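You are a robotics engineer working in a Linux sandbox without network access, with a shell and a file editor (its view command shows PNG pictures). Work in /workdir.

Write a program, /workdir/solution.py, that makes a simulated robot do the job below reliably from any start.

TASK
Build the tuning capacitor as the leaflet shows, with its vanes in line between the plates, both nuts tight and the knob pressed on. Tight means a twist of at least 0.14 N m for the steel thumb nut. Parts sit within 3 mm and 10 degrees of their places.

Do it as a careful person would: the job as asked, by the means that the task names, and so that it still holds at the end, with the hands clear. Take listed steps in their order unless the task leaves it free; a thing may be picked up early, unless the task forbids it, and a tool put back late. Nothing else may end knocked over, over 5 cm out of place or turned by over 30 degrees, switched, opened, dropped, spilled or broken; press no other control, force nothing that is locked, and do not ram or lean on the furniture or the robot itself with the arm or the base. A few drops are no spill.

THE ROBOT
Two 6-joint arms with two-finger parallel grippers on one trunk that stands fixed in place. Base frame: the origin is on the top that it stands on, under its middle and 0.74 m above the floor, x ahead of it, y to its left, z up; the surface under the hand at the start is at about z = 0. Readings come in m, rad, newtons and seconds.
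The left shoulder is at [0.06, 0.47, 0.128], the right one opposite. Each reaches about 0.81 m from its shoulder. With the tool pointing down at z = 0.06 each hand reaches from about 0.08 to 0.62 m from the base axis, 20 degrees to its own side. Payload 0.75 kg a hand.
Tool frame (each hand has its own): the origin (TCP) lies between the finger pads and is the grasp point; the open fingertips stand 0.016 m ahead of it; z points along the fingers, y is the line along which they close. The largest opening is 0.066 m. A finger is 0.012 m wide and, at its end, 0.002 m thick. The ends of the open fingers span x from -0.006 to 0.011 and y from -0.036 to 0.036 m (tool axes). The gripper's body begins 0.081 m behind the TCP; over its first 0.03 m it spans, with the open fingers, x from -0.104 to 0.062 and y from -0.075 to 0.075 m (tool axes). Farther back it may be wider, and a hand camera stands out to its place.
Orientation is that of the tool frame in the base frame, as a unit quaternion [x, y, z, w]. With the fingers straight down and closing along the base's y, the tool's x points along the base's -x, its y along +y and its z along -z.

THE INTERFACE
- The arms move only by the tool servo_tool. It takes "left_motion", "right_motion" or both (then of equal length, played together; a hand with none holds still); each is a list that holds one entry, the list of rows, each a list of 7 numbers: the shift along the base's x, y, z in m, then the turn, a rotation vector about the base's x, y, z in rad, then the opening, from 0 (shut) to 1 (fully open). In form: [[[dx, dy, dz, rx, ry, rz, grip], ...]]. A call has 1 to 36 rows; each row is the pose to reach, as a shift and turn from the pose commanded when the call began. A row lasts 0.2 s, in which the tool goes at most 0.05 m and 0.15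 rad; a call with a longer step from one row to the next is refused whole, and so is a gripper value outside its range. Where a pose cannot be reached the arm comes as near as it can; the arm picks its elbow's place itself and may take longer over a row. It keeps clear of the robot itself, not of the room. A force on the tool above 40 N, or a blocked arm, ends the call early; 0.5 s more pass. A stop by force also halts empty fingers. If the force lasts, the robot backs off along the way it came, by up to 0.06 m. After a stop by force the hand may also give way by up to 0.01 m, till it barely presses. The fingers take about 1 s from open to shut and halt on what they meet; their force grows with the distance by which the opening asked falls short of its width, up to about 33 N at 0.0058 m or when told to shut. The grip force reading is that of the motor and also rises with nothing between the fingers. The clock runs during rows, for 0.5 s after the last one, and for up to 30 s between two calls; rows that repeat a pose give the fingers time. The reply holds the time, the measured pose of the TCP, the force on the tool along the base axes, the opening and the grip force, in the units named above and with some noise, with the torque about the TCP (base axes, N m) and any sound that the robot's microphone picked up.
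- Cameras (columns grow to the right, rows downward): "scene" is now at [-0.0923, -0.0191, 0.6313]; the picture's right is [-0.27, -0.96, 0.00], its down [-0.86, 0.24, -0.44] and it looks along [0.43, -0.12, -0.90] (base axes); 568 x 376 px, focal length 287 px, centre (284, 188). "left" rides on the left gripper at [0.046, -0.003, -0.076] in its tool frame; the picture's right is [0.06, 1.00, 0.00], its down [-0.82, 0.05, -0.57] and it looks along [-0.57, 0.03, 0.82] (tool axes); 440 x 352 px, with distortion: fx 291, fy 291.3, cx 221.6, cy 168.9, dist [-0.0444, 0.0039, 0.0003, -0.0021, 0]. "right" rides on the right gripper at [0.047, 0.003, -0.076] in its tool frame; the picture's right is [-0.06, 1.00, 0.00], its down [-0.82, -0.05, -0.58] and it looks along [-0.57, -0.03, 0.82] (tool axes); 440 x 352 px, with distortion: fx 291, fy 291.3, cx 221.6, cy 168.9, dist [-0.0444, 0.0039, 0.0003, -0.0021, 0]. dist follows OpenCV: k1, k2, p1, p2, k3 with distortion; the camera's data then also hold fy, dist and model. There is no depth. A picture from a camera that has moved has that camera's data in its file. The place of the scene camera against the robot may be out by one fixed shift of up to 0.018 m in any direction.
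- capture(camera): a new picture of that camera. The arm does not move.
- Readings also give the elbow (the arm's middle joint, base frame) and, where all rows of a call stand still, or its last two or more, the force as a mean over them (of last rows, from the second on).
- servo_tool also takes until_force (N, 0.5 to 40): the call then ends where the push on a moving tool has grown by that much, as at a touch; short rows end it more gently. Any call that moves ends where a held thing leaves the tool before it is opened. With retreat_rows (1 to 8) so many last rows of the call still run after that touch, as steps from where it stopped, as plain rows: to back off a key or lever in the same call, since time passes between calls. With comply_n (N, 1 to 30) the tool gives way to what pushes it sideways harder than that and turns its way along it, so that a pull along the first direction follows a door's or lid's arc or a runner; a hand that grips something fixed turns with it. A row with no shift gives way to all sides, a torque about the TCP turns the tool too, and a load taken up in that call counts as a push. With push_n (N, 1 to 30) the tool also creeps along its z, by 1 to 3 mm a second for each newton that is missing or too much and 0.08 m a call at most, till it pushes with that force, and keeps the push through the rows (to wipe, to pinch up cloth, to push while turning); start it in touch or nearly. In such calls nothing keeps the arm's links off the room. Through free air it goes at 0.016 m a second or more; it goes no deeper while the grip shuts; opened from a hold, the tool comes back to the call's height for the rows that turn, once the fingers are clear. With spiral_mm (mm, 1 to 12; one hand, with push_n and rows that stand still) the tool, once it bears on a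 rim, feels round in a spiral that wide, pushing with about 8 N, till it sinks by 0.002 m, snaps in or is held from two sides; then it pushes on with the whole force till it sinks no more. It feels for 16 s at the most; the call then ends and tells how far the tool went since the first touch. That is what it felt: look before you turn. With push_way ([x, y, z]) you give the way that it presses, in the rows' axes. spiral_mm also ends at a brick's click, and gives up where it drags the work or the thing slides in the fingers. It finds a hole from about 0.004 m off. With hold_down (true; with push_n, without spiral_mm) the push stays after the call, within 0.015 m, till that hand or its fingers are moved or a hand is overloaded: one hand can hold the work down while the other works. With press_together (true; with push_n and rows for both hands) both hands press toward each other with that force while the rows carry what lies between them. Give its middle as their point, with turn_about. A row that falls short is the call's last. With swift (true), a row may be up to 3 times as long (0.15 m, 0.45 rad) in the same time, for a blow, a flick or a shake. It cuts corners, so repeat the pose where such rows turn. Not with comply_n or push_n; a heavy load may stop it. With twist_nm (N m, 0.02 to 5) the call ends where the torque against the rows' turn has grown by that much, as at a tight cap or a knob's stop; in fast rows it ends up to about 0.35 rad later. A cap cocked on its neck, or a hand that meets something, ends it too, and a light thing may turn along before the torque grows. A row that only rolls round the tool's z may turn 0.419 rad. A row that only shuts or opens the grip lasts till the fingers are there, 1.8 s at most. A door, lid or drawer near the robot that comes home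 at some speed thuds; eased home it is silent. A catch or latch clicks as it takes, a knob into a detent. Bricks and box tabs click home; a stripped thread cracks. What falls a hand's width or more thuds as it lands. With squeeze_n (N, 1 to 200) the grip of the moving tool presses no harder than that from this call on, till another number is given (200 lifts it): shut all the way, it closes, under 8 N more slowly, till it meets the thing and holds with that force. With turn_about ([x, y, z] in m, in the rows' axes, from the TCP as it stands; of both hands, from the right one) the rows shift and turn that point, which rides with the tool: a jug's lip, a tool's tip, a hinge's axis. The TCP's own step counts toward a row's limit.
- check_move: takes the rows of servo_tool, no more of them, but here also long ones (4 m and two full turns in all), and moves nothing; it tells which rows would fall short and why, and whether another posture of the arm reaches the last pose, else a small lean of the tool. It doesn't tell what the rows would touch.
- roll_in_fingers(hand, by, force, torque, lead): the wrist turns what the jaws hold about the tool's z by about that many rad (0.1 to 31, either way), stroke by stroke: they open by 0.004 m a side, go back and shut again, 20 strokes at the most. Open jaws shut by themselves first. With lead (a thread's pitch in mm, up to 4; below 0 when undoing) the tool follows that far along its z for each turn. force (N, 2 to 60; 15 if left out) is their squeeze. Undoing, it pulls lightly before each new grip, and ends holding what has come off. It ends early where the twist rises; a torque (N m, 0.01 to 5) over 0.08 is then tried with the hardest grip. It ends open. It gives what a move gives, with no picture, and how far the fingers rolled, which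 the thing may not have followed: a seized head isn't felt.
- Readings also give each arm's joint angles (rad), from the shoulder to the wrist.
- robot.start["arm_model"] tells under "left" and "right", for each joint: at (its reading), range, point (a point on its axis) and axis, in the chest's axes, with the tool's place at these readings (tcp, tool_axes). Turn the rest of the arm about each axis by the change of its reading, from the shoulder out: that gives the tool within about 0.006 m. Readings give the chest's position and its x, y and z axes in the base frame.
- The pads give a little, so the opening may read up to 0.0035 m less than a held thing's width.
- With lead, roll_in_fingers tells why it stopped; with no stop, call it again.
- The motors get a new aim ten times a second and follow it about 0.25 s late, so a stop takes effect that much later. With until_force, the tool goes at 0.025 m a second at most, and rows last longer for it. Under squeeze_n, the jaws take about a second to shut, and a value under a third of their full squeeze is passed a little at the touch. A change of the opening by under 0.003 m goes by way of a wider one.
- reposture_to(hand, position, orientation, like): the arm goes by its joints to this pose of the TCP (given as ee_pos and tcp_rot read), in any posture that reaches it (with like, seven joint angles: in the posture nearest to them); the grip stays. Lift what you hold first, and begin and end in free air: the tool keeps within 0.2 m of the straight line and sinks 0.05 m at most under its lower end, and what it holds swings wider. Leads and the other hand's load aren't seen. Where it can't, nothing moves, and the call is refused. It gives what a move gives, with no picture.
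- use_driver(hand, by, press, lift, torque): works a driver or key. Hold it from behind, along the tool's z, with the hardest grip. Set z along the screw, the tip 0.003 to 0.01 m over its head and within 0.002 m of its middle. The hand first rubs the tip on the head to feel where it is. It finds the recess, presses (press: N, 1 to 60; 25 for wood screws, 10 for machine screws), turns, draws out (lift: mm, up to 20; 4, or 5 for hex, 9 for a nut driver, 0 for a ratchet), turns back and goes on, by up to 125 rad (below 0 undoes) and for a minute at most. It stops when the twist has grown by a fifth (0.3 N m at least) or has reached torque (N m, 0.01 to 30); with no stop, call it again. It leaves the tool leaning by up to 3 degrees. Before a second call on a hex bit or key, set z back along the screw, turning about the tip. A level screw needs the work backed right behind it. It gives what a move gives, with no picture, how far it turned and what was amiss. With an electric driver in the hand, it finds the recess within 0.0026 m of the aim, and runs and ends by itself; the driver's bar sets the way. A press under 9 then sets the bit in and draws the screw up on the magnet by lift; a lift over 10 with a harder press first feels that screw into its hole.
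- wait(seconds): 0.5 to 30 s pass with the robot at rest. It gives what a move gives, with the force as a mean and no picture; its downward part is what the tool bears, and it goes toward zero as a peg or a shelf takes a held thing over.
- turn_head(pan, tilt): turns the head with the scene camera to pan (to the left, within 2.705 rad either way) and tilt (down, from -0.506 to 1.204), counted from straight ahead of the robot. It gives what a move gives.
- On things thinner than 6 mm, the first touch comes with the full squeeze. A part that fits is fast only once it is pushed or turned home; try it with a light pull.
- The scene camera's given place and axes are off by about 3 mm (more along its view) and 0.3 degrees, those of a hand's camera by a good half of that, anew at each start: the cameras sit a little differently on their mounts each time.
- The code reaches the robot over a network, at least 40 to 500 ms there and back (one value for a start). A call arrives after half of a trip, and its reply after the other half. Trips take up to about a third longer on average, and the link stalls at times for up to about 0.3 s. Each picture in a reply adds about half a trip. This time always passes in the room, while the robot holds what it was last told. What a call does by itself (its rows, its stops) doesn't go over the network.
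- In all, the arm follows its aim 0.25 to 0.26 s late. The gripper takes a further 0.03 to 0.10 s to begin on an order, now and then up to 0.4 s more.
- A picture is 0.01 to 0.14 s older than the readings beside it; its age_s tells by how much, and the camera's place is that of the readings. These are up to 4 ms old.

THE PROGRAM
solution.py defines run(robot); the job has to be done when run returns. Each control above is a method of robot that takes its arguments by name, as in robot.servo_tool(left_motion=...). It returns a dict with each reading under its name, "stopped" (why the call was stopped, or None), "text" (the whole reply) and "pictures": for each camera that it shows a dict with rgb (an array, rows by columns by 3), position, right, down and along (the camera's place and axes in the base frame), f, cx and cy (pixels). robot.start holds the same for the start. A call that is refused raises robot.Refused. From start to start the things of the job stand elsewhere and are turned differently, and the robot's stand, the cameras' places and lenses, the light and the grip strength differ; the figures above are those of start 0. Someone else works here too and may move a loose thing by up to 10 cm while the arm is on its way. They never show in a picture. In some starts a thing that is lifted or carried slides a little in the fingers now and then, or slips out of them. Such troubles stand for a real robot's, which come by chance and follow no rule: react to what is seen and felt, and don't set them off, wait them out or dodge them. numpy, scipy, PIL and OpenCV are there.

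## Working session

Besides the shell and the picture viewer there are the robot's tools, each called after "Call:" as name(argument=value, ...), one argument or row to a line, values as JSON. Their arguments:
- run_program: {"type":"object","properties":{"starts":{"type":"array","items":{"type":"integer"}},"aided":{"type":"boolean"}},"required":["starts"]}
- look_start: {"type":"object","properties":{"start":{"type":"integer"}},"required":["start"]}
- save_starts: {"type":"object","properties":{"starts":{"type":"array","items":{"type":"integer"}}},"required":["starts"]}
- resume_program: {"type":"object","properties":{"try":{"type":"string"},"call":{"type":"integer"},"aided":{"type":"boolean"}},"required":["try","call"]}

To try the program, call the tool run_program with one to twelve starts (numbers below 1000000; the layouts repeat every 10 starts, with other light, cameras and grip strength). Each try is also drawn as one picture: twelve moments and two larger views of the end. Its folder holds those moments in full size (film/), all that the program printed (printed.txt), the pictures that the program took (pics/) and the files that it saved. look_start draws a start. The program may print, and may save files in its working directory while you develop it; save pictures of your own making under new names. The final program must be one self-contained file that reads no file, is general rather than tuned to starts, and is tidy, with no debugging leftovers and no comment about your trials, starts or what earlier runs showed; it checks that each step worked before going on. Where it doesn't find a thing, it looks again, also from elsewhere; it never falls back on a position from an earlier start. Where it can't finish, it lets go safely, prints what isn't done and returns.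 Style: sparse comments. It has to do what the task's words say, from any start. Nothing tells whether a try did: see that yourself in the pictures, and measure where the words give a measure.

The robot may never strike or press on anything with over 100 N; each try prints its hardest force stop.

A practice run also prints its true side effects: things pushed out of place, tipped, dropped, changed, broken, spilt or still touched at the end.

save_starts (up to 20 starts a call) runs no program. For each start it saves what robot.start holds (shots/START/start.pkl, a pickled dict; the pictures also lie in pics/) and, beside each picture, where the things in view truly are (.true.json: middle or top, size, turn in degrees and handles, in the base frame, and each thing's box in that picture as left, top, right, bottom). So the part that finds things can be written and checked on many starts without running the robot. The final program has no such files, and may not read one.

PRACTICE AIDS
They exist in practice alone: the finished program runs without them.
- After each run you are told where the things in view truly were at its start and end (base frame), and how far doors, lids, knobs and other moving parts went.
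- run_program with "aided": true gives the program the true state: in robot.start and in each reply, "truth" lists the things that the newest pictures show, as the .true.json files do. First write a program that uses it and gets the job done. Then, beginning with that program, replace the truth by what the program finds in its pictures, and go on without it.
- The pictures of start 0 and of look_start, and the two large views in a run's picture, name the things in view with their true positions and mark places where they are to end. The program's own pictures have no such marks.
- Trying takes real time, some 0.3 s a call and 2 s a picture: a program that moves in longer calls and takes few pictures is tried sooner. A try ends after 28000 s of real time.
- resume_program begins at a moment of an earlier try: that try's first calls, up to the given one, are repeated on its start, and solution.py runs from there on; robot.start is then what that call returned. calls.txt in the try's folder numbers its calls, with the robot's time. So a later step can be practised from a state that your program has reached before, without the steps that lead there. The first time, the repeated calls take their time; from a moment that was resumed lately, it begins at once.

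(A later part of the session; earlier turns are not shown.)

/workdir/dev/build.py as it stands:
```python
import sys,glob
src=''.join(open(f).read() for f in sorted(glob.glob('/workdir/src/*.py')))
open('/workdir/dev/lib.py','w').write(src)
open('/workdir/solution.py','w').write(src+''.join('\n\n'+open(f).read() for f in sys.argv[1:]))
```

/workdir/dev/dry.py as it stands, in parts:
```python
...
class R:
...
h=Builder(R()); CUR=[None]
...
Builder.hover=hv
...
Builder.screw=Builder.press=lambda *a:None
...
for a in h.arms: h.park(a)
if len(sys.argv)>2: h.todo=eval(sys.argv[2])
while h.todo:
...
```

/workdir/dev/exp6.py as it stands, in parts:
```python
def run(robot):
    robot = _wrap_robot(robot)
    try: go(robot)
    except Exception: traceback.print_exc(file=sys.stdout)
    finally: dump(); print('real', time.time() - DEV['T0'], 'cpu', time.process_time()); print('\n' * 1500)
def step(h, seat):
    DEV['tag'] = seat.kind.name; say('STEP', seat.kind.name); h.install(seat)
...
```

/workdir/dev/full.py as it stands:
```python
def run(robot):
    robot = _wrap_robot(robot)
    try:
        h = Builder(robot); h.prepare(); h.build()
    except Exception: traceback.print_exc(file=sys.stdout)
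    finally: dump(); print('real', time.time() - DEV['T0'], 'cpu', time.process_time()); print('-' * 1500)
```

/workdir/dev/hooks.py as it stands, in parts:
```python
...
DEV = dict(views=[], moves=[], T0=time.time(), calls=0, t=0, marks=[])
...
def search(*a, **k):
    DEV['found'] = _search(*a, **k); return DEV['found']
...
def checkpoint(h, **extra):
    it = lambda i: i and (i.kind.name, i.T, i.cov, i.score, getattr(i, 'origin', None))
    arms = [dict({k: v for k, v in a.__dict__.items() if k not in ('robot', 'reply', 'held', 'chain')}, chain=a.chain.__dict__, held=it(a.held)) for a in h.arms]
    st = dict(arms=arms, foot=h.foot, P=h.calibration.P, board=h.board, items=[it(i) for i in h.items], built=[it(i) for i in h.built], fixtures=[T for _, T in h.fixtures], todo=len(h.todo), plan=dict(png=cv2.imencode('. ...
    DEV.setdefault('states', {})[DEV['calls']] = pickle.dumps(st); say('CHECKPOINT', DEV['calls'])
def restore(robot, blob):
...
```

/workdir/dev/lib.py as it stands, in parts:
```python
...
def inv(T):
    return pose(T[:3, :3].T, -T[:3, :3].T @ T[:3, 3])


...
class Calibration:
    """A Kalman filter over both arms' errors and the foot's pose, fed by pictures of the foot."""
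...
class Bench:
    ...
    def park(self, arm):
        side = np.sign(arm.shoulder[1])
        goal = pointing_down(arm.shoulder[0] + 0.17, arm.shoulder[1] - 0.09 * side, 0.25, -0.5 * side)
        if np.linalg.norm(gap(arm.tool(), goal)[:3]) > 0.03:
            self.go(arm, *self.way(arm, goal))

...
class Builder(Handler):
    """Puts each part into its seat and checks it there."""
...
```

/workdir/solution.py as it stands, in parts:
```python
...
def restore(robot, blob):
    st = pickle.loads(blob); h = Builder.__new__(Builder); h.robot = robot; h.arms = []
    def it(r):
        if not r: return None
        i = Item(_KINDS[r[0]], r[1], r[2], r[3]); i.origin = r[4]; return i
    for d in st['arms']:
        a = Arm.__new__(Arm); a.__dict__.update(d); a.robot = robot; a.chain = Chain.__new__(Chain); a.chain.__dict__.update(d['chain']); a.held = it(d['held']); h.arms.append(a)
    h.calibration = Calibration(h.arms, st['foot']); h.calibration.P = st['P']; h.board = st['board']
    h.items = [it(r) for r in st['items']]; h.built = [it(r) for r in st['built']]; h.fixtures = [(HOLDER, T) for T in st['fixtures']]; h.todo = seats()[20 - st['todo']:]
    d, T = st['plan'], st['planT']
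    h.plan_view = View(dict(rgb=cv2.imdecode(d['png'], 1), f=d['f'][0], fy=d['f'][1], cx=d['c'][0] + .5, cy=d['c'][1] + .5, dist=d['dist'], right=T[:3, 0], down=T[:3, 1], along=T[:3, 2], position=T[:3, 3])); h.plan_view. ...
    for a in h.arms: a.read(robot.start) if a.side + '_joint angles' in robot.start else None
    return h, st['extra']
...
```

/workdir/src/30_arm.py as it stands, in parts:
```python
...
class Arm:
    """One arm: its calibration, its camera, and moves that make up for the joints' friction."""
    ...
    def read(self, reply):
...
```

Call:
run_program(
  starts=[0,1,2,3,4,5,6,7,8,9],
)

```text
start 0: the program ran to its end; ended at 76 s after 29 calls; force stops 0; side effects: none; picture: runs/010_start0/film.png
truly, at the start (base frame, m): square shaft middle [0.329, -0.192, 0.068], turned -90.0 degrees; fixed plate middle [0.099, 0.144, 0.02], turned -90.0 degrees; brass sleeve middle [0.373, -0.145, 0.016], turned 88.0 degrees; brass sleeve middle [0.197, -0.206, 0.016], turned 6.0 degrees; fixed plate middle [0.179, 0.144, 0.02], turned -90.0 degrees; brass sleeve middle [0.238, 0.047, 0.016], turned -110.0 degrees; brass sleeve middle [0.04, -0.229, 0.007], turned -177.0 degrees; fixed plate middle [0.259, 0.144, 0.02], turned -90.0 degrees; brass sleeve middle [0.291, 0.027, 0.016], turned 149.0 degrees; brass sleeve middle [0.131, -0.217, 0.016], turned -119.0 degrees; fixed plate middle [0.339, 0.144, 0.02], turned -90.0 degrees; brass sleeve middle [0.23, -0.394, 0.007], turned -46.0 degrees; brass sleeve middle [-0.002, -0.282, 0.007], turned -113.0 degrees; copper vane middle [0.109, -0.302, 0.017], turned -90.0 degrees; copper vane middle [0.197, -0.302, 0.017], turned -90.0 degrees; copper vane middle [0.285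, -0.302, 0.017], turned -90.0 degrees
truly, at the end (base frame, m): square shaft middle [0.329, -0.192, 0.068], turned -90.0 degrees; fixed plate middle [0.099, 0.144, 0.02], turned -90.0 degrees; brass sleeve middle [0.373, -0.145, 0.016], turned 88.0 degrees; brass sleeve middle [0.197, -0.206, 0.016], turned 6.0 degrees; fixed plate middle [0.179, 0.144, 0.02], turned -90.0 degrees; brass sleeve middle [0.238, 0.047, 0.016], turned -110.0 degrees; brass sleeve middle [0.04, -0.229, 0.007], turned -177.0 degrees; fixed plate middle [0.259, 0.144, 0.02], turned -90.0 degrees; brass sleeve middle [0.291, 0.027, 0.016], turned 149.0 degrees; brass sleeve middle [0.131, -0.217, 0.016], turned -119.0 degrees; fixed plate middle [0.339, 0.144, 0.02], turned -90.0 degrees; brass sleeve middle [0.23, -0.394, 0.007], turned -46.0 degrees; brass sleeve middle [-0.002, -0.282, 0.007], turned -113.0 degrees; copper vane middle [0.109, -0.302, 0.017], turned -90.0 degrees; copper vane middle [0.197, -0.302, 0.017], turned -90.0 degrees; copper vane middle [0.285, -0.302, 0.017], turned -90.0 degrees
ambda>
    setattr(cls, name, lambda self, *a, **k: g(f, self, *a, **k))
                                             ~^^^^^^^^^^^^^^^^^^
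  File "solution.py", line 1762, in _
    DEV['tag'] = seat.kind.name; say('STEP', 20 - len(self.todo), seat.kind.name); checkpoint(self); f(self, seat); dump()
                                                                                   ~~~~~~~~~~^^^^^^
  File "solution.py", line 1745, in checkpoint
    st = dict(arms=arms, foot=h.foot, P=h.calibration.P, board=h.board, items=[it(i) for i in h.items], built=[it(i) for i in h.built], fixtures=[T for _, T in h.fixtures], todo=len(h.todo), plan=h.plan_view.rec, planT=h.plan_view.T, extra=extra)
                                                                                                                                                                                                    ^^^^^^^^^^^^^^^
AttributeError: 'View' object has no attribute 'rec'
real 174.22685599327087 cpu 28.342803038

start 1: the program ran to its end; ended at 82 s after 29 calls; force stops 0; side effects: none; picture: runs/010_start1/film.png
truly, at the start (base frame, m): square shaft middle [0.329, -0.192, 0.068], turned -90.0 degrees; fixed plate middle [0.099, 0.144, 0.02], turned -90.0 degrees; brass sleeve middle [0.305, -0.232, 0.016], turned -112.0 degrees; brass sleeve middle [0.244, -0.384, 0.007], turned 177.0 degrees; fixed plate middle [0.179, 0.144, 0.02], turned -90.0 degrees; brass sleeve middle [0.039, -0.293, 0.007], turned 155.0 degrees; brass sleeve middle [0.103, -0.233, 0.016], turned 119.0 degrees; fixed plate middle [0.259, 0.144, 0.02], turned -90.0 degrees; brass sleeve middle [0.121, -0.196, 0.016], turned -170.0 degrees; brass sleeve middle [0.07, -0.19, 0.016], turned -59.0 degrees; fixed plate middle [0.339, 0.144, 0.02], turned -90.0 degrees; brass sleeve middle [0.394, -0.326, 0.006], turned -83.0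 degrees; brass sleeve middle [0.36, -0.163, 0.016], turned 39.0 degrees; copper vane middle [0.109, -0.302, 0.017], turned -90.0 degrees; copper vane middle [0.197, -0.302, 0.017], turned -90.0 degrees; copper vane middle [0.285, -0.302, 0.017], turned -90.0 degrees
truly, at the end (base frame, m): square shaft middle [0.329, -0.192, 0.068], turned -90.0 degrees; fixed plate middle [0.099, 0.144, 0.02], turned -90.0 degrees; brass sleeve middle [0.305, -0.232, 0.016], turned -112.0 degrees; brass sleeve middle [0.244, -0.384, 0.007], turned 177.0 degrees; fixed plate middle [0.179, 0.144, 0.02], turned -90.0 degrees; brass sleeve middle [0.039, -0.293, 0.007], turned 155.0 degrees; brass sleeve middle [0.103, -0.233, 0.016], turned 119.0 degrees; fixed plate middle [0.259, 0.144, 0.02], turned -90.0 degrees; brass sleeve middle [0.121, -0.196, 0.016], turned -170.0 degrees; brass sleeve middle [0.07, -0.19, 0.016], turned -59.0 degrees; fixed plate middle [0.339, 0.144, 0.02], turned -90.0 degrees; brass sleeve middle [0.394, -0.326, 0.006], turned -83.0 degrees; brass sleeve middle [0.36, -0.163, 0.016], turned 39.0 degrees; copper vane middle [0.109, -0.302, 0.017], turned -90.0 degrees; copper vane middle [0.197, -0.302, 0.017], turned -90.0 degrees; copper vane middle [0.285, -0.302, 0.017], turned -90.0 degrees
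ambda>
    setattr(cls, name, lambda self, *a, **k: g(f, self, *a, **k))
                                             ~^^^^^^^^^^^^^^^^^^
  File "solution.py", line 1762, in _
    DEV['tag'] = seat.kind.name; say('STEP', 20 - len(self.todo), seat.kind.name); checkpoint(self); f(self, seat); dump()
                                                                                   ~~~~~~~~~~^^^^^^
  File "solution.py", line 1745, in checkpoint
    st = dict(arms=arms, foot=h.foot, P=h.calibration.P, board=h.board, items=[it(i) for i in h.items], built=[it(i) for i in h.built], fixtures=[T for _, T in h.fixtures], todo=len(h.todo), plan=h.plan_view.rec, planT=h.plan_view.T, extra=extra)
                                                                                                                                                                                                    ^^^^^^^^^^^^^^^
AttributeError: 'View' object has no attribute 'rec'
real 125.27599835395813 cpu 26.115419903

start 2: the program ran to its end; ended at 72 s after 29 calls; force stops 0; side effects: none; picture: runs/010_start2/film.png
truly, at the start (base frame, m): square shaft middle [0.329, -0.192, 0.068], turned -90.0 degrees; fixed plate middle [0.099, 0.144, 0.02], turned -90.0 degrees; fixed plate middle [0.179, 0.144, 0.02], turned -90.0 degrees; fixed plate middle [0.259, 0.144, 0.02], turned -90.0 degrees; fixed plate middle [0.339, 0.144, 0.02], turned -90.0 degrees; brass sleeve middle [0.351, -0.331, 0.016], turned 120.0 degrees; copper vane middle [0.109, -0.302, 0.017], turned -90.0 degrees; copper vane middle [0.197, -0.302, 0.017], turned -90.0 degrees; copper vane middle [0.285, -0.302, 0.017], turned -90.0 degrees; white end plate middle [0.322, -0.064, 0.022], turned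 -90.0 degrees; steel thumb nut middle [0.095, 0.006, 0.016], turned -90.0 degrees; steel thumb nut middle [0.09, -0.042, 0.016], turned -60.0 degrees; tuning knob middle [0.095, -0.119, 0.021], turned -90.0 degrees; green t-shirt middle [0.329, -0.518, 0.042], its own corners (two of the hem, then the upper outer ends) [[0.293, -0.397, 0.002], [0.195, -0.551, 0.011], [0.266, -0.576, 0.011], [0.343, -0.464, 0.001]], the middle of its top edge [0.277, -0.623, 0.008], 12% lying open; orange t-shirt middle [0.278, 0.398, 0.051], its own corners (two of the hem, then the upper outer ends) [[0.279, 0.484, 0.001], [0.25, 0.446, 0.002], [0.187, 0.32, 0.001], [0.207, 0.464, 0.001]], the middle of its top edge [0.241, 0.344, 0.077], 11% lying open; folded blue t-shirt middle [0.582, 0.387, 0.029], turned -89.0 degrees
truly, at the end (base frame, m): square shaft middle [0.329, -0.192, 0.068], turned -90.0 degrees; fixed plate middle [0.099, 0.144, 0.02], turned -90.0 degrees; brass sleeve middle [0.045, -0.208, 0.007], turned -85.0 degrees; brass sleeve middle [0.025, -0.252, 0.007], turned 171.0 degrees; fixed plate middle [0.179, 0.144, 0.02], turned -90.0 degrees; brass sleeve middle [0.045, -0.287, 0.007], turned 61.0 degrees; fixed plate middle [0.259, 0.144, 0.02], turned -90.0 degrees; brass sleeve middle [0.293, 0.028, 0.016], turned -16.0 degrees; fixed plate middle [0.339, 0.144, 0.02], turned -90.0 degrees; brass sleeve middle [-0.037, -0.294, 0.007], turned 71.0 degrees; brass sleeve middle [0.351, -0.331, 0.016], turned 120.0 degrees; copper vane middle [0.109, -0.302, 0.017], turned -90.0 degrees; copper vane middle [0.197, -0.302, 0.017], turned -90.0 degrees; copper vane middle [0.285, -0.302, 0.017], turned -90.0 degrees; white end plate middle [0.322, -0.064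, 0.022], turned -90.0 degrees; steel thumb nut middle [0.095, 0.006, 0.016], turned -90.0 degrees
ambda>
    setattr(cls, name, lambda self, *a, **k: g(f, self, *a, **k))
                                             ~^^^^^^^^^^^^^^^^^^
  File "solution.py", line 1762, in _
    DEV['tag'] = seat.kind.name; say('STEP', 20 - len(self.todo), seat.kind.name); checkpoint(self); f(self, seat); dump()
                                                                                   ~~~~~~~~~~^^^^^^
  File "solution.py", line 1745, in checkpoint
    st = dict(arms=arms, foot=h.foot, P=h.calibration.P, board=h.board, items=[it(i) for i in h.items], built=[it(i) for i in h.built], fixtures=[T for _, T in h.fixtures], todo=len(h.todo), plan=h.plan_view.rec, planT=h.plan_view.T, extra=extra)
                                                                                                                                                                                                    ^^^^^^^^^^^^^^^
AttributeError: 'View' object has no attribute 'rec'
real 165.13699793815613 cpu 27.531699814

start 3: the program ran to its end; ended at 73 s after 29 calls; force stops 0; side effects: none; picture: runs/010_start3/film.png
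truly, at the start (base frame, m): square shaft middle [0.329, -0.192, 0.068], turned -90.0 degrees; fixed plate middle [0.099, 0.144, 0.02], turned -90.0 degrees; brass sleeve middle [0.171, 0.042, 0.016], turned -89.0 degrees; brass sleeve middle [0.237, -0.384, 0.007], turned -133.0 degrees; fixed plate middle [0.179, 0.144, 0.02], turned -90.0 degrees; brass sleeve middle [-0.031, 0.1, 0.007], turned -94.0 degrees; brass sleeve middle [0.372, -0.155, 0.016], turned 138.0 degrees; fixed plate middle [0.259, 0.144, 0.02], turned -90.0 degrees; brass sleeve middle [0.325, -0.221, 0.016], turned -3.0 degrees; brass sleeve middle [0.108, -0.211, 0.016], turned -135.0 degrees; fixed plate middle [0.339, 0.144, 0.02], turned -90.0 degrees; brass sleeve middle [0.016, -0.182, 0.007], turned -66.0 degrees; brass sleeve middle [0.378, -0.249, 0.016], turned 103.0 degrees; copper vane middle [0.109, -0.302, 0.017], turned -90.0 degrees; copper vane middle [0.197, -0.302, 0.017], turned -90.0 degrees; copper vane middle [0.285, -0.302, 0.017], turned -90.0 degrees
truly, at the end (base frame, m): square shaft middle [0.329, -0.192, 0.068], turned -90.0 degrees; fixed plate middle [0.099, 0.144, 0.02], turned -90.0 degrees; brass sleeve middle [0.171, 0.042, 0.016], turned -89.0 degrees; brass sleeve middle [0.237, -0.384, 0.007], turned -133.0 degrees; fixed plate middle [0.179, 0.144, 0.02], turned -90.0 degrees; brass sleeve middle [-0.031, 0.1, 0.007], turned -94.0 degrees; brass sleeve middle [0.372, -0.155, 0.016], turned 138.0 degrees; fixed plate middle [0.259, 0.144, 0.02], turned -90.0 degrees; brass sleeve middle [0.325, -0.221, 0.016], turned -3.0 degrees; brass sleeve middle [0.108, -0.211, 0.016], turned -135.0 degrees; fixed plate middle [0.339, 0.144, 0.02], turned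 -90.0 degrees; brass sleeve middle [0.016, -0.182, 0.007], turned -66.0 degrees; brass sleeve middle [0.378, -0.249, 0.016], turned 103.0 degrees; copper vane middle [0.109, -0.302, 0.017], turned -90.0 degrees; copper vane middle [0.197, -0.302, 0.017], turned -90.0 degrees; copper vane middle [0.285, -0.302, 0.017], turned -90.0 degrees
ambda>
    setattr(cls, name, lambda self, *a, **k: g(f, self, *a, **k))
                                             ~^^^^^^^^^^^^^^^^^^
  File "solution.py", line 1762, in _
    DEV['tag'] = seat.kind.name; say('STEP', 20 - len(self.todo), seat.kind.name); checkpoint(self); f(self, seat); dump()
                                                                                   ~~~~~~~~~~^^^^^^
  File "solution.py", line 1745, in checkpoint
    st = dict(arms=arms, foot=h.foot, P=h.calibration.P, board=h.board, items=[it(i) for i in h.items], built=[it(i) for i in h.built], fixtures=[T for _, T in h.fixtures], todo=len(h.todo), plan=h.plan_view.rec, planT=h.plan_view.T, extra=extra)
                                                                                                                                                                                                    ^^^^^^^^^^^^^^^
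AttributeError: 'View' object has no attribute 'rec'
real 156.17531967163086 cpu 27.143974504

start 4: the program ran to its end; ended at 75 s after 29 calls; force stops 0; side effects: none; picture: runs/010_start4/film.png
truly, at the start (base frame, m): square shaft middle [0.329, -0.192, 0.068], turned -90.0 degrees; fixed plate middle [0.099, 0.144, 0.02], turned -90.0 degrees; brass sleeve middle [0.049, -0.219, 0.007], turned -91.0 degrees; fixed plate middle [0.179, 0.144, 0.02], turned -90.0 degrees; brass sleeve middle [0.341, -0.255, 0.016], turned -33.0 degrees; brass sleeve middle [0.357, -0.341, 0.016], turned 109.0 degrees; fixed plate middle [0.259, 0.144, 0.02], turned -90.0 degrees; brass sleeve middle [0.396, -0.307, 0.007], turned 150.0 degrees; brass sleeve middle [0.028, -0.304, 0.007], turned 96.0 degrees; fixed plate middle [0.339, 0.144, 0.02], turned -90.0 degrees; brass sleeve middle [-0.02, -0.124, 0.007], turned -61.0 degrees; brass sleeve middle [0.04, -0.247, 0.007], turned 174.0 degrees; copper vane middle [0.109, -0.302, 0.017], turned -90.0 degrees; copper vane middle [0.197, -0.302, 0.017], turned -90.0 degrees; copper vane middle [0.285, -0.302, 0.017], turned -90.0 degrees; white end plate middle [0.322, -0.064, 0.022], turned -90.0 degrees
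truly, at the end (base frame, m): square shaft middle [0.329, -0.192, 0.068], turned -90.0 degrees; fixed plate middle [0.099, 0.144, 0.02], turned -90.0 degrees; brass sleeve middle [0.187, -0.439, 0.007], turned -146.0 degrees; brass sleeve middle [0.049, -0.219, 0.007], turned -91.0 degrees; fixed plate middle [0.179, 0.144, 0.02], turned -90.0 degrees; brass sleeve middle [0.341, -0.255, 0.016], turned -33.0 degrees; brass sleeve middle [0.357, -0.341, 0.016], turned 109.0 degrees; fixed plate middle [0.259, 0.144, 0.02], turned -90.0 degrees; brass sleeve middle [0.396, -0.307, 0.007], turned 150.0 degrees; brass sleeve middle [0.028, -0.304, 0.007], turned 96.0 degrees; fixed plate middle [0.339, 0.144, 0.02], turned -90.0 degrees; brass sleeve middle [-0.02, -0.124, 0.007], turned -61.0 degrees; brass sleeve middle [0.04, -0.247, 0.007], turned 174.0 degrees; copper vane middle [0.109, -0.302, 0.017], turned -90.0 degrees; copper vane middle [0.197, -0.302, 0.017], turned -90.0 degrees; copper vane middle [0.285, -0.302, 0.017], turned -90.0 degrees
<lambda>
    setattr(cls, name, lambda self, *a, **k: g(f, self, *a, **k))
                                             ~^^^^^^^^^^^^^^^^^^
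  File "solution.py", line 1762, in _
    DEV['tag'] = seat.kind.name; say('STEP', 20 - len(self.todo), seat.kind.name); checkpoint(self); f(self, seat); dump()
                                                                                   ~~~~~~~~~~^^^^^^
  File "solution.py", line 1745, in checkpoint
    st = dict(arms=arms, foot=h.foot, P=h.calibration.P, board=h.board, items=[it(i) for i in h.items], built=[it(i) for i in h.built], fixtures=[T for _, T in h.fixtures], todo=len(h.todo), plan=h.plan_view.rec, planT=h.plan_view.T, extra=extra)
                                                                                                                                                                                                    ^^^^^^^^^^^^^^^
AttributeError: 'View' object has no attribute 'rec'
real 158.928405046463 cpu 26.380161036

start 5: the program ran to its end; ended at 68 s after 29 calls; force stops 0; side effects: none; picture: runs/010_start5/film.png
truly, at the start (base frame, m): square shaft middle [0.329, -0.192, 0.068], turned -90.0 degrees; fixed plate middle [0.099, 0.144, 0.02], turned -90.0 degrees; fixed plate middle [0.179, 0.144, 0.02], turned -90.0 degrees; brass sleeve middle [0.388, -0.327, 0.007], turned 171.0 degrees; fixed plate middle [0.259, 0.144, 0.02], turned -90.0 degrees; fixed plate middle [0.339, 0.144, 0.02], turned -90.0 degrees; copper vane middle [0.109, -0.302, 0.017], turned -90.0 degrees; copper vane middle [0.197, -0.302, 0.017], turned -90.0 degrees; copper vane middle [0.285, -0.302, 0.017], turned -90.0 degrees; white end plate middle [0.322, -0.064, 0.022], turned -90.0 degrees; steel thumb nut middle [0.095, 0.006, 0.016], turned -90.0 degrees; steel thumb nut middle [0.095, -0.054, 0.016], turned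 -90.0 degrees; tuning knob middle [0.103, -0.127, 0.021], turned 84.0 degrees; green t-shirt middle [0.329, -0.518, 0.042], its own corners (two of the hem, then the upper outer ends) [[0.293, -0.397, 0.002], [0.195, -0.551, 0.011], [0.266, -0.576, 0.011], [0.343, -0.464, 0.001]], the middle of its top edge [0.277, -0.623, 0.008], 12% lying open; orange t-shirt middle [0.278, 0.398, 0.051], its own corners (two of the hem, then the upper outer ends) [[0.279, 0.484, 0.001], [0.25, 0.446, 0.002], [0.187, 0.32, 0.001], [0.207, 0.464, 0.001]], the middle of its top edge [0.241, 0.344, 0.077], 11% lying open; folded blue t-shirt middle [0.582, 0.387, 0.029], turned -89.0 degrees
truly, at the end (base frame, m): square shaft middle [0.329, -0.192, 0.068], turned -90.0 degrees; fixed plate middle [0.099, 0.144, 0.02], turned -90.0 degrees; brass sleeve middle [-0.003, -0.091, 0.007], turned -124.0 degrees; brass sleeve middle [-0.002, -0.295, 0.007], turned 46.0 degrees; fixed plate middle [0.179, 0.144, 0.02], turned -90.0 degrees; brass sleeve middle [0.388, -0.327, 0.007], turned 171.0 degrees; fixed plate middle [0.259, 0.144, 0.02], turned -90.0 degrees; brass sleeve middle [0.041, -0.272, 0.007], turned -90.0 degrees; brass sleeve middle [0.294, -0.218, 0.016], turned 42.0 degrees; fixed plate middle [0.339, 0.144, 0.02], turned -90.0 degrees; brass sleeve middle [0.302, -0.154, 0.016], turned -25.0 degrees; brass sleeve middle [0.137, -0.182, 0.016], turned 133.0 degrees; copper vane middle [0.109, -0.302, 0.017], turned -90.0 degrees; copper vane middle [0.197, -0.302, 0.017], turned -90.0 degrees; copper vane middle [0.285, -0.302, 0.017], turned -90.0 degrees; white end plate middle [0.322, -0.064, 0.022], turned -90.0 degrees
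ambda>
    setattr(cls, name, lambda self, *a, **k: g(f, self, *a, **k))
                                             ~^^^^^^^^^^^^^^^^^^
  File "solution.py", line 1762, in _
    DEV['tag'] = seat.kind.name; say('STEP', 20 - len(self.todo), seat.kind.name); checkpoint(self); f(self, seat); dump()
                                                                                   ~~~~~~~~~~^^^^^^
  File "solution.py", line 1745, in checkpoint
    st = dict(arms=arms, foot=h.foot, P=h.calibration.P, board=h.board, items=[it(i) for i in h.items], built=[it(i) for i in h.built], fixtures=[T for _, T in h.fixtures], todo=len(h.todo), plan=h.plan_view.rec, planT=h.plan_view.T, extra=extra)
                                                                                                                                                                                                    ^^^^^^^^^^^^^^^
AttributeError: 'View' object has no attribute 'rec'
real 157.30075192451477 cpu 26.239092343

start 6: the program ran to its end; ended at 70 s after 29 calls; force stops 0; side effects: none; picture: runs/010_start6/film.png
truly, at the start (base frame, m): square shaft middle [0.329, -0.192, 0.068], turned -90.0 degrees; fixed plate middle [0.099, 0.144, 0.02], turned -90.0 degrees; brass sleeve middle [0.362, -0.167, 0.016], turned -97.0 degrees; brass sleeve middle [0.155, -0.195, 0.016], turned 67.0 degrees; fixed plate middle [0.179, 0.144, 0.02], turned -90.0 degrees; brass sleeve middle [0.4, -0.238, 0.007], turned -94.0 degrees; brass sleeve middle [0.277, -0.216, 0.016], turned 79.0 degrees; fixed plate middle [0.259, 0.144, 0.02], turned -90.0 degrees; brass sleeve middle [0.376, -0.321, 0.016], turned 87.0 degrees; brass sleeve middle [0.339, -0.315, 0.016], turned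 -54.0 degrees; fixed plate middle [0.339, 0.144, 0.02], turned -90.0 degrees; brass sleeve middle [0.094, 0.044, 0.016], turned -151.0 degrees; brass sleeve middle [0.047, -0.142, 0.007], turned 101.0 degrees; copper vane middle [0.109, -0.302, 0.017], turned -90.0 degrees; copper vane middle [0.197, -0.302, 0.017], turned -90.0 degrees; copper vane middle [0.285, -0.302, 0.017], turned -90.0 degrees
truly, at the end (base frame, m): square shaft middle [0.329, -0.192, 0.068], turned -90.0 degrees; fixed plate middle [0.099, 0.144, 0.02], turned -90.0 degrees; brass sleeve middle [0.362, -0.167, 0.016], turned -97.0 degrees; brass sleeve middle [0.155, -0.195, 0.016], turned 67.0 degrees; fixed plate middle [0.179, 0.144, 0.02], turned -90.0 degrees; brass sleeve middle [0.4, -0.238, 0.007], turned -94.0 degrees; brass sleeve middle [0.277, -0.216, 0.016], turned 79.0 degrees; fixed plate middle [0.259, 0.144, 0.02], turned -90.0 degrees; brass sleeve middle [0.376, -0.321, 0.016], turned 87.0 degrees; brass sleeve middle [0.339, -0.315, 0.016], turned -54.0 degrees; fixed plate middle [0.339, 0.144, 0.02], turned -90.0 degrees; brass sleeve middle [0.094, 0.044, 0.016], turned -151.0 degrees; brass sleeve middle [0.047, -0.142, 0.007], turned 101.0 degrees; copper vane middle [0.109, -0.302, 0.017], turned -90.0 degrees; copper vane middle [0.197, -0.302, 0.017], turned -90.0 degrees; copper vane middle [0.285, -0.302, 0.017], turned -90.0 degrees
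lambda>
    setattr(cls, name, lambda self, *a, **k: g(f, self, *a, **k))
                                             ~^^^^^^^^^^^^^^^^^^
  File "solution.py", line 1762, in _
    DEV['tag'] = seat.kind.name; say('STEP', 20 - len(self.todo), seat.kind.name); checkpoint(self); f(self, seat); dump()
                                                                                   ~~~~~~~~~~^^^^^^
  File "solution.py", line 1745, in checkpoint
    st = dict(arms=arms, foot=h.foot, P=h.calibration.P, board=h.board, items=[it(i) for i in h.items], built=[it(i) for i in h.built], fixtures=[T for _, T in h.fixtures], todo=len(h.todo), plan=h.plan_view.rec, planT=h.plan_view.T, extra=extra)
                                                                                                                                                                                                    ^^^^^^^^^^^^^^^
AttributeError: 'View' object has no attribute 'rec'
real 158.35153555870056 cpu 27.12244846

start 7: the program ran to its end; ended at 71 s after 29 calls; force stops 0; side effects: none; picture: runs/010_start7/film.png
truly, at the start (base frame, m): square shaft middle [0.329, -0.192, 0.068], turned -90.0 degrees; fixed plate middle [0.099, 0.144, 0.02], turned -90.0 degrees; brass sleeve middle [0.314, 0.026, 0.016], turned 162.0 degrees; brass sleeve middle [0.125, -0.233, 0.016], turned -96.0 degrees; fixed plate middle [0.179, 0.144, 0.02], turned -90.0 degrees; brass sleeve middle [0.396, -0.036, 0.006], turned -79.0 degrees; brass sleeve middle [0.237, -0.196, 0.016], turned 99.0 degrees; fixed plate middle [0.259, 0.144, 0.02], turned -90.0 degrees; brass sleeve middle [0.274, -0.173, 0.016], turned -30.0 degrees; brass sleeve middle [0.231, -0.443, 0.007], turned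 78.0 degrees; fixed plate middle [0.339, 0.144, 0.02], turned -90.0 degrees; brass sleeve middle [0.336, -0.281, 0.016], turned -21.0 degrees; brass sleeve middle [0.042, -0.101, 0.007], turned -45.0 degrees; copper vane middle [0.109, -0.302, 0.017], turned -90.0 degrees; copper vane middle [0.197, -0.302, 0.017], turned -90.0 degrees; copper vane middle [0.285, -0.302, 0.017], turned -90.0 degrees
truly, at the end (base frame, m): square shaft middle [0.329, -0.192, 0.068], turned -90.0 degrees; fixed plate middle [0.099, 0.144, 0.02], turned -90.0 degrees; brass sleeve middle [0.314, 0.026, 0.016], turned 162.0 degrees; brass sleeve middle [0.125, -0.233, 0.016], turned -96.0 degrees; fixed plate middle [0.179, 0.144, 0.02], turned -90.0 degrees; brass sleeve middle [0.396, -0.036, 0.006], turned -79.0 degrees; brass sleeve middle [0.237, -0.196, 0.016], turned 99.0 degrees; fixed plate middle [0.259, 0.144, 0.02], turned -90.0 degrees; brass sleeve middle [0.274, -0.173, 0.016], turned -30.0 degrees; brass sleeve middle [0.231, -0.443, 0.007], turned 78.0 degrees; fixed plate middle [0.339, 0.144, 0.02], turned -90.0 degrees; brass sleeve middle [0.336, -0.281, 0.016], turned -21.0 degrees; brass sleeve middle [0.042, -0.101, 0.007], turned -45.0 degrees; copper vane middle [0.109, -0.302, 0.017], turned -90.0 degrees; copper vane middle [0.197, -0.302, 0.017], turned -90.0 degrees; copper vane middle [0.285, -0.302, 0.017], turned -90.0 degrees
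ambda>
    setattr(cls, name, lambda self, *a, **k: g(f, self, *a, **k))
                                             ~^^^^^^^^^^^^^^^^^^
  File "solution.py", line 1762, in _
    DEV['tag'] = seat.kind.name; say('STEP', 20 - len(self.todo), seat.kind.name); checkpoint(self); f(self, seat); dump()
                                                                                   ~~~~~~~~~~^^^^^^
  File "solution.py", line 1745, in checkpoint
    st = dict(arms=arms, foot=h.foot, P=h.calibration.P, board=h.board, items=[it(i) for i in h.items], built=[it(i) for i in h.built], fixtures=[T for _, T in h.fixtures], todo=len(h.todo), plan=h.plan_view.rec, planT=h.plan_view.T, extra=extra)
                                                                                                                                                                                                    ^^^^^^^^^^^^^^^
AttributeError: 'View' object has no attribute 'rec'
real 166.40075755119324 cpu 27.536425193

start 8: the program ran to its end; ended at 85 s after 29 calls; force stops 0; side effects: none; picture: runs/010_start8/film.png
truly, at the start (base frame, m): square shaft middle [0.329, -0.192, 0.068], turned -90.0 degrees; fixed plate middle [0.099, 0.144, 0.02], turned -90.0 degrees; fixed plate middle [0.179, 0.144, 0.02], turned -90.0 degrees; fixed plate middle [0.259, 0.144, 0.02], turned -90.0 degrees; brass sleeve middle [0.319, -0.226, 0.016], turned -85.0 degrees; fixed plate middle [0.339, 0.144, 0.02], turned -90.0 degrees; copper vane middle [0.11, -0.28, 0.017], turned -3.0 degrees; copper vane middle [0.197, -0.302, 0.017], turned -90.0 degrees; copper vane middle [0.285, -0.302, 0.017], turned -90.0 degrees; white end plate middle [0.322, -0.064, 0.022], turned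 -90.0 degrees; steel thumb nut middle [0.095, 0.006, 0.016], turned -90.0 degrees; steel thumb nut middle [0.095, -0.054, 0.016], turned -90.0 degrees; tuning knob middle [0.095, -0.119, 0.021], turned -90.0 degrees; capacitor leaflet middle [0.505, -0.091, 0.133], turned -93.0 degrees; grey work board middle [0.219, -0.064, 0.016], turned -90.0 degrees; capacitor foot middle [0.191, -0.064, 0.067], turned -90.0 degrees
truly, at the end (base frame, m): square shaft middle [0.329, -0.192, 0.068], turned -90.0 degrees; fixed plate middle [0.099, 0.144, 0.02], turned -90.0 degrees; fixed plate middle [0.179, 0.144, 0.02], turned -90.0 degrees; brass sleeve middle [0.275, 0.048, 0.016], turned -3.0 degrees; fixed plate middle [0.259, 0.144, 0.02], turned -90.0 degrees; brass sleeve middle [0.307, 0.05, 0.016], turned -170.0 degrees; brass sleeve middle [0.319, -0.226, 0.016], turned -85.0 degrees; fixed plate middle [0.339, 0.144, 0.02], turned -90.0 degrees; brass sleeve middle [-0.008, -0.286, 0.007], turned -94.0 degrees; brass sleeve middle [0.133, -0.172, 0.016], turned 40.0 degrees; copper vane middle [0.11, -0.28, 0.017], turned -3.0 degrees; copper vane middle [0.197, -0.302, 0.017], turned -90.0 degrees; copper vane middle [0.285, -0.302, 0.017], turned -90.0 degrees; white end plate middle [0.322, -0.064, 0.022], turned -90.0 degrees; steel thumb nut middle [0.095, 0.006, 0.016], turned -90.0 degrees; steel thumb nut middle [0.095, -0.054, 0.016], turned -90.0 degrees
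ambda>
    setattr(cls, name, lambda self, *a, **k: g(f, self, *a, **k))
                                             ~^^^^^^^^^^^^^^^^^^
  File "solution.py", line 1762, in _
    DEV['tag'] = seat.kind.name; say('STEP', 20 - len(self.todo), seat.kind.name); checkpoint(self); f(self, seat); dump()
                                                                                   ~~~~~~~~~~^^^^^^
  File "solution.py", line 1745, in checkpoint
    st = dict(arms=arms, foot=h.foot, P=h.calibration.P, board=h.board, items=[it(i) for i in h.items], built=[it(i) for i in h.built], fixtures=[T for _, T in h.fixtures], todo=len(h.todo), plan=h.plan_view.rec, planT=h.plan_view.T, extra=extra)
                                                                                                                                                                                                    ^^^^^^^^^^^^^^^
AttributeError: 'View' object has no attribute 'rec'
real 127.20071959495544 cpu 25.875383763

start 9: the program ran to its end; ended at 81 s after 29 calls; force stops 0; side effects: none; picture: runs/010_start9/film.png
truly, at the start (base frame, m): square shaft middle [0.329, -0.192, 0.068], turned -90.0 degrees; fixed plate middle [0.099, 0.144, 0.02], turned -90.0 degrees; fixed plate middle [0.179, 0.144, 0.02], turned -90.0 degrees; brass sleeve middle [0.371, -0.263, 0.016], turned 45.0 degrees; brass sleeve middle [0.303, -0.234, 0.016], turned -127.0 degrees; fixed plate middle [0.259, 0.144, 0.02], turned -90.0 degrees; fixed plate middle [0.339, 0.144, 0.02], turned -90.0 degrees; brass sleeve middle [0.367, -0.313, 0.016], turned -113.0 degrees; copper vane middle [0.109, -0.302, 0.017], turned -90.0 degrees; copper vane middle [0.197, -0.302, 0.017], turned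 -90.0 degrees; copper vane middle [0.285, -0.302, 0.017], turned -90.0 degrees; white end plate middle [0.322, -0.064, 0.022], turned -90.0 degrees; steel thumb nut middle [0.095, 0.006, 0.016], turned -90.0 degrees; steel thumb nut middle [0.095, -0.054, 0.016], turned -90.0 degrees; tuning knob middle [0.095, -0.119, 0.021], turned -90.0 degrees; orange t-shirt middle [0.278, 0.398, 0.051], its own corners (two of the hem, then the upper outer ends) [[0.279, 0.484, 0.001], [0.25, 0.446, 0.002], [0.187, 0.32, 0.001], [0.207, 0.464, 0.001]], the middle of its top edge [0.241, 0.344, 0.077], 11% lying open
truly, at the end (base frame, m): square shaft middle [0.329, -0.192, 0.068], turned -90.0 degrees; fixed plate middle [0.099, 0.144, 0.02], turned -90.0 degrees; brass sleeve middle [0.232, -0.201, 0.016], turned 24.0 degrees; fixed plate middle [0.179, 0.144, 0.02], turned -90.0 degrees; brass sleeve middle [0.371, -0.263, 0.016], turned 45.0 degrees; brass sleeve middle [0.303, -0.234, 0.016], turned -127.0 degrees; fixed plate middle [0.259, 0.144, 0.02], turned -90.0 degrees; fixed plate middle [0.339, 0.144, 0.02], turned -90.0 degrees; brass sleeve middle [0.367, -0.313, 0.016], turned -113.0 degrees; copper vane middle [0.109, -0.302, 0.017], turned -90.0 degrees; copper vane middle [0.197, -0.302, 0.017], turned -90.0 degrees; copper vane middle [0.285, -0.302, 0.017], turned -90.0 degrees; white end plate middle [0.322, -0.064, 0.022], turned -90.0 degrees; steel thumb nut middle [0.095, 0.006, 0.016], turned -90.0 degrees; steel thumb nut middle [0.095, -0.054, 0.016], turned -90.0 degrees; tuning knob middle [0.095, -0.119, 0.021], turned -90.0 degrees
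ambda>
    setattr(cls, name, lambda self, *a, **k: g(f, self, *a, **k))
                                             ~^^^^^^^^^^^^^^^^^^
  File "solution.py", line 1762, in _
    DEV['tag'] = seat.kind.name; say('STEP', 20 - len(self.todo), seat.kind.name); checkpoint(self); f(self, seat); dump()
                                                                                   ~~~~~~~~~~^^^^^^
  File "solution.py", line 1745, in checkpoint
    st = dict(arms=arms, foot=h.foot, P=h.calibration.P, board=h.board, items=[it(i) for i in h.items], built=[it(i) for i in h.built], fixtures=[T for _, T in h.fixtures], todo=len(h.todo), plan=h.plan_view.rec, planT=h.plan_view.T, extra=extra)
                                                                                                                                                                                                    ^^^^^^^^^^^^^^^
AttributeError: 'View' object has no attribute 'rec'
real 180.23991441726685 cpu 27.191119135
```

```bash
cd /workdir && python3 - <<'EOF'
s=open('dev/hooks.py').read()
s=s.replace("plan=h.plan_view.rec,","plan=dict(png=cv2.imencode('.png', h.plan_view.rgb)[1], f=h.plan_view.f, c=h.plan_view.c, dist=h.plan_view.dist),")
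s=s.replace("; h.plan_view.rec = d","")
open('dev/hooks.py','w').write(s)
s=open('dev/full.py').read()
s=s.replace("print('\\n' * 1500)","print('-' * 1500)")
open('dev/full.py','w').write(s)
s=open('dev/dry.py').read()
s=s.replace("for a in h.arms: h.park(a)\n","""if os.environ.get('HOOKS'):
    os.chdir('/tmp')
    for a in h.arms: a.reply=st
    def roll(self,angle,*a,**k):
        self.q=self.q+[0,0,0,0,0,angle*self.chain.handed]; return np.random.rand()>.3
    Arm.roll=roll; Builder.screw=_screw
    _u=lambda self,view,model,**k: (search(view,model,inv(view.T)@self.foot,np.eye(6)),True)[1]
    Calibration.update=_u
    exec(open('/workdir/dev/hooks.py').read())
    restore(R(),(checkpoint(h),DEV['states'][0])[1])
for a in h.arms: h.park(a)
""").replace("Builder.screw=Builder.press","_screw=Builder.screw\nBuilder.screw=Builder.press")
open('dev/dry.py','w').write(s)
EOF
HOOKS=1 python3 dev/dry.py 3 "[seats()[i] for i in (0,2,17)]" 2>&1 | tail -14 | cut -c1-150; python3 dev/build.py dev/hooks.py dev/full.py
```

```text
[0 0s]    roll 0.02 -> q6 1.000 aim -2.799 M [-0.02  0.05  0.  ] F [-0.1 -0.1  0.9] w 20.5 [202.01  -7.99 127.7 ]
[0 0s]    roll 0.02 -> q6 1.020 aim -2.799 M [-0.02  0.05  0.  ] F [-0.1 -0.1  0.9] w 20.5 [202.01  -7.99 127.7 ]
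[0 0s]    roll 0.02 -> q6 1.040 aim -2.799 M [-0.02  0.05  0.  ] F [-0.1 -0.1  0.9] w 20.5 [202.01  -7.99 127.7 ]
[0 0s]    roll 0.02 -> q6 1.060 aim -2.799 M [-0.02  0.05  0.  ] F [-0.1 -0.1  0.9] w 20.5 [202.01  -7.99 127.7 ]
[0 0s]    roll 0.02 -> q6 1.080 aim -2.799 M [-0.02  0.05  0.  ] F [-0.1 -0.1  0.9] w 20.5 [202.01  -7.99 127.7 ]
[0 0s]    roll 0.02 -> q6 1.100 aim -2.799 M [-0.02  0.05  0.  ] F [-0.1 -0.1  0.9] w 20.5 [202.01  -7.99 127.7 ]
[0 0s]    roll 0.02 -> q6 1.120 aim -2.799 M [-0.02  0.05  0.  ] F [-0.1 -0.1  0.9] w 20.5 [202.01  -7.99 127.7 ]
[0 0s]    roll 0.02 -> q6 1.140 aim -2.799 M [-0.02  0.05  0.  ] F [-0.1 -0.1  0.9] w 20.5 [202.01  -7.99 127.7 ]
[0 0s]    roll 0.02 -> q6 1.160 aim -2.799 M [-0.02  0.05  0.  ] F [-0.1 -0.1  0.9] w 20.5 [202.01  -8.   127.7 ]
[0 0s]    roll 0.02 -> q6 1.180 aim -2.799 M [-0.02  0.05  0.  ] F [-0.1 -0.1  0.9] w 20.5 [202.01  -8.   127.7 ]
[0 0s]    roll 0.02 -> q6 1.200 aim -2.799 M [-0.02  0.05  0.  ] F [-0.1 -0.1  0.9] w 20.5 [202.01  -8.   127.7 ]
[0 0s]   cal v36 True 0.90 n60 cost 0.0 top moved [-0. -0. -0.]
[0 0s]   INSPECT v36 0.90 n60 [-0. -0.  0. -0. -0. -0.]
nut cpu 2.8 sim 72
```

```bash
cd /workdir && ls && wc -l src/*.py dev/*.py solution.py
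```

```text
dev
pics
runs
shots
solution.py
src
start0
   101 src/10_math.py
   343 src/20_vision.py
   284 src/30_arm.py
   101 src/40_parts.py
   324 src/50_world.py
   269 src/60_skills.py
   212 src/70_build.py
    21 dev/an1.py
     9 dev/an10.py
    32 dev/an11.py
    22 dev/an12.py
    33 dev/an13.py
    27 dev/an2.py
    41 dev/an3.py
    32 dev/an4.py
    17 dev/an5.py
     9 dev/an6.py
    17 dev/an7.py
    36 dev/an8.py
    19 dev/an9.py
    39 dev/base0.py
     4 dev/build.py
    79 dev/dry.py
    50 dev/exp1.py
    63 dev/exp2.py
    38 dev/exp3.py
    19 dev/exp4.py
    35 dev/exp5.py
    59 dev/exp6.py
     6 dev/full.py
    24 dev/geo1.py
    42 dev/geo2.py
    56 dev/geo3.py
    26 dev/geo4.py
   132 dev/hooks.py
    28 dev/kin0.py
  1634 dev/lib.py
    13 dev/mont.py
     2 dev/show.py
    75 dev/tools.py
   172 dev/vis0.py
  1776 solution.py
  6321 total
```

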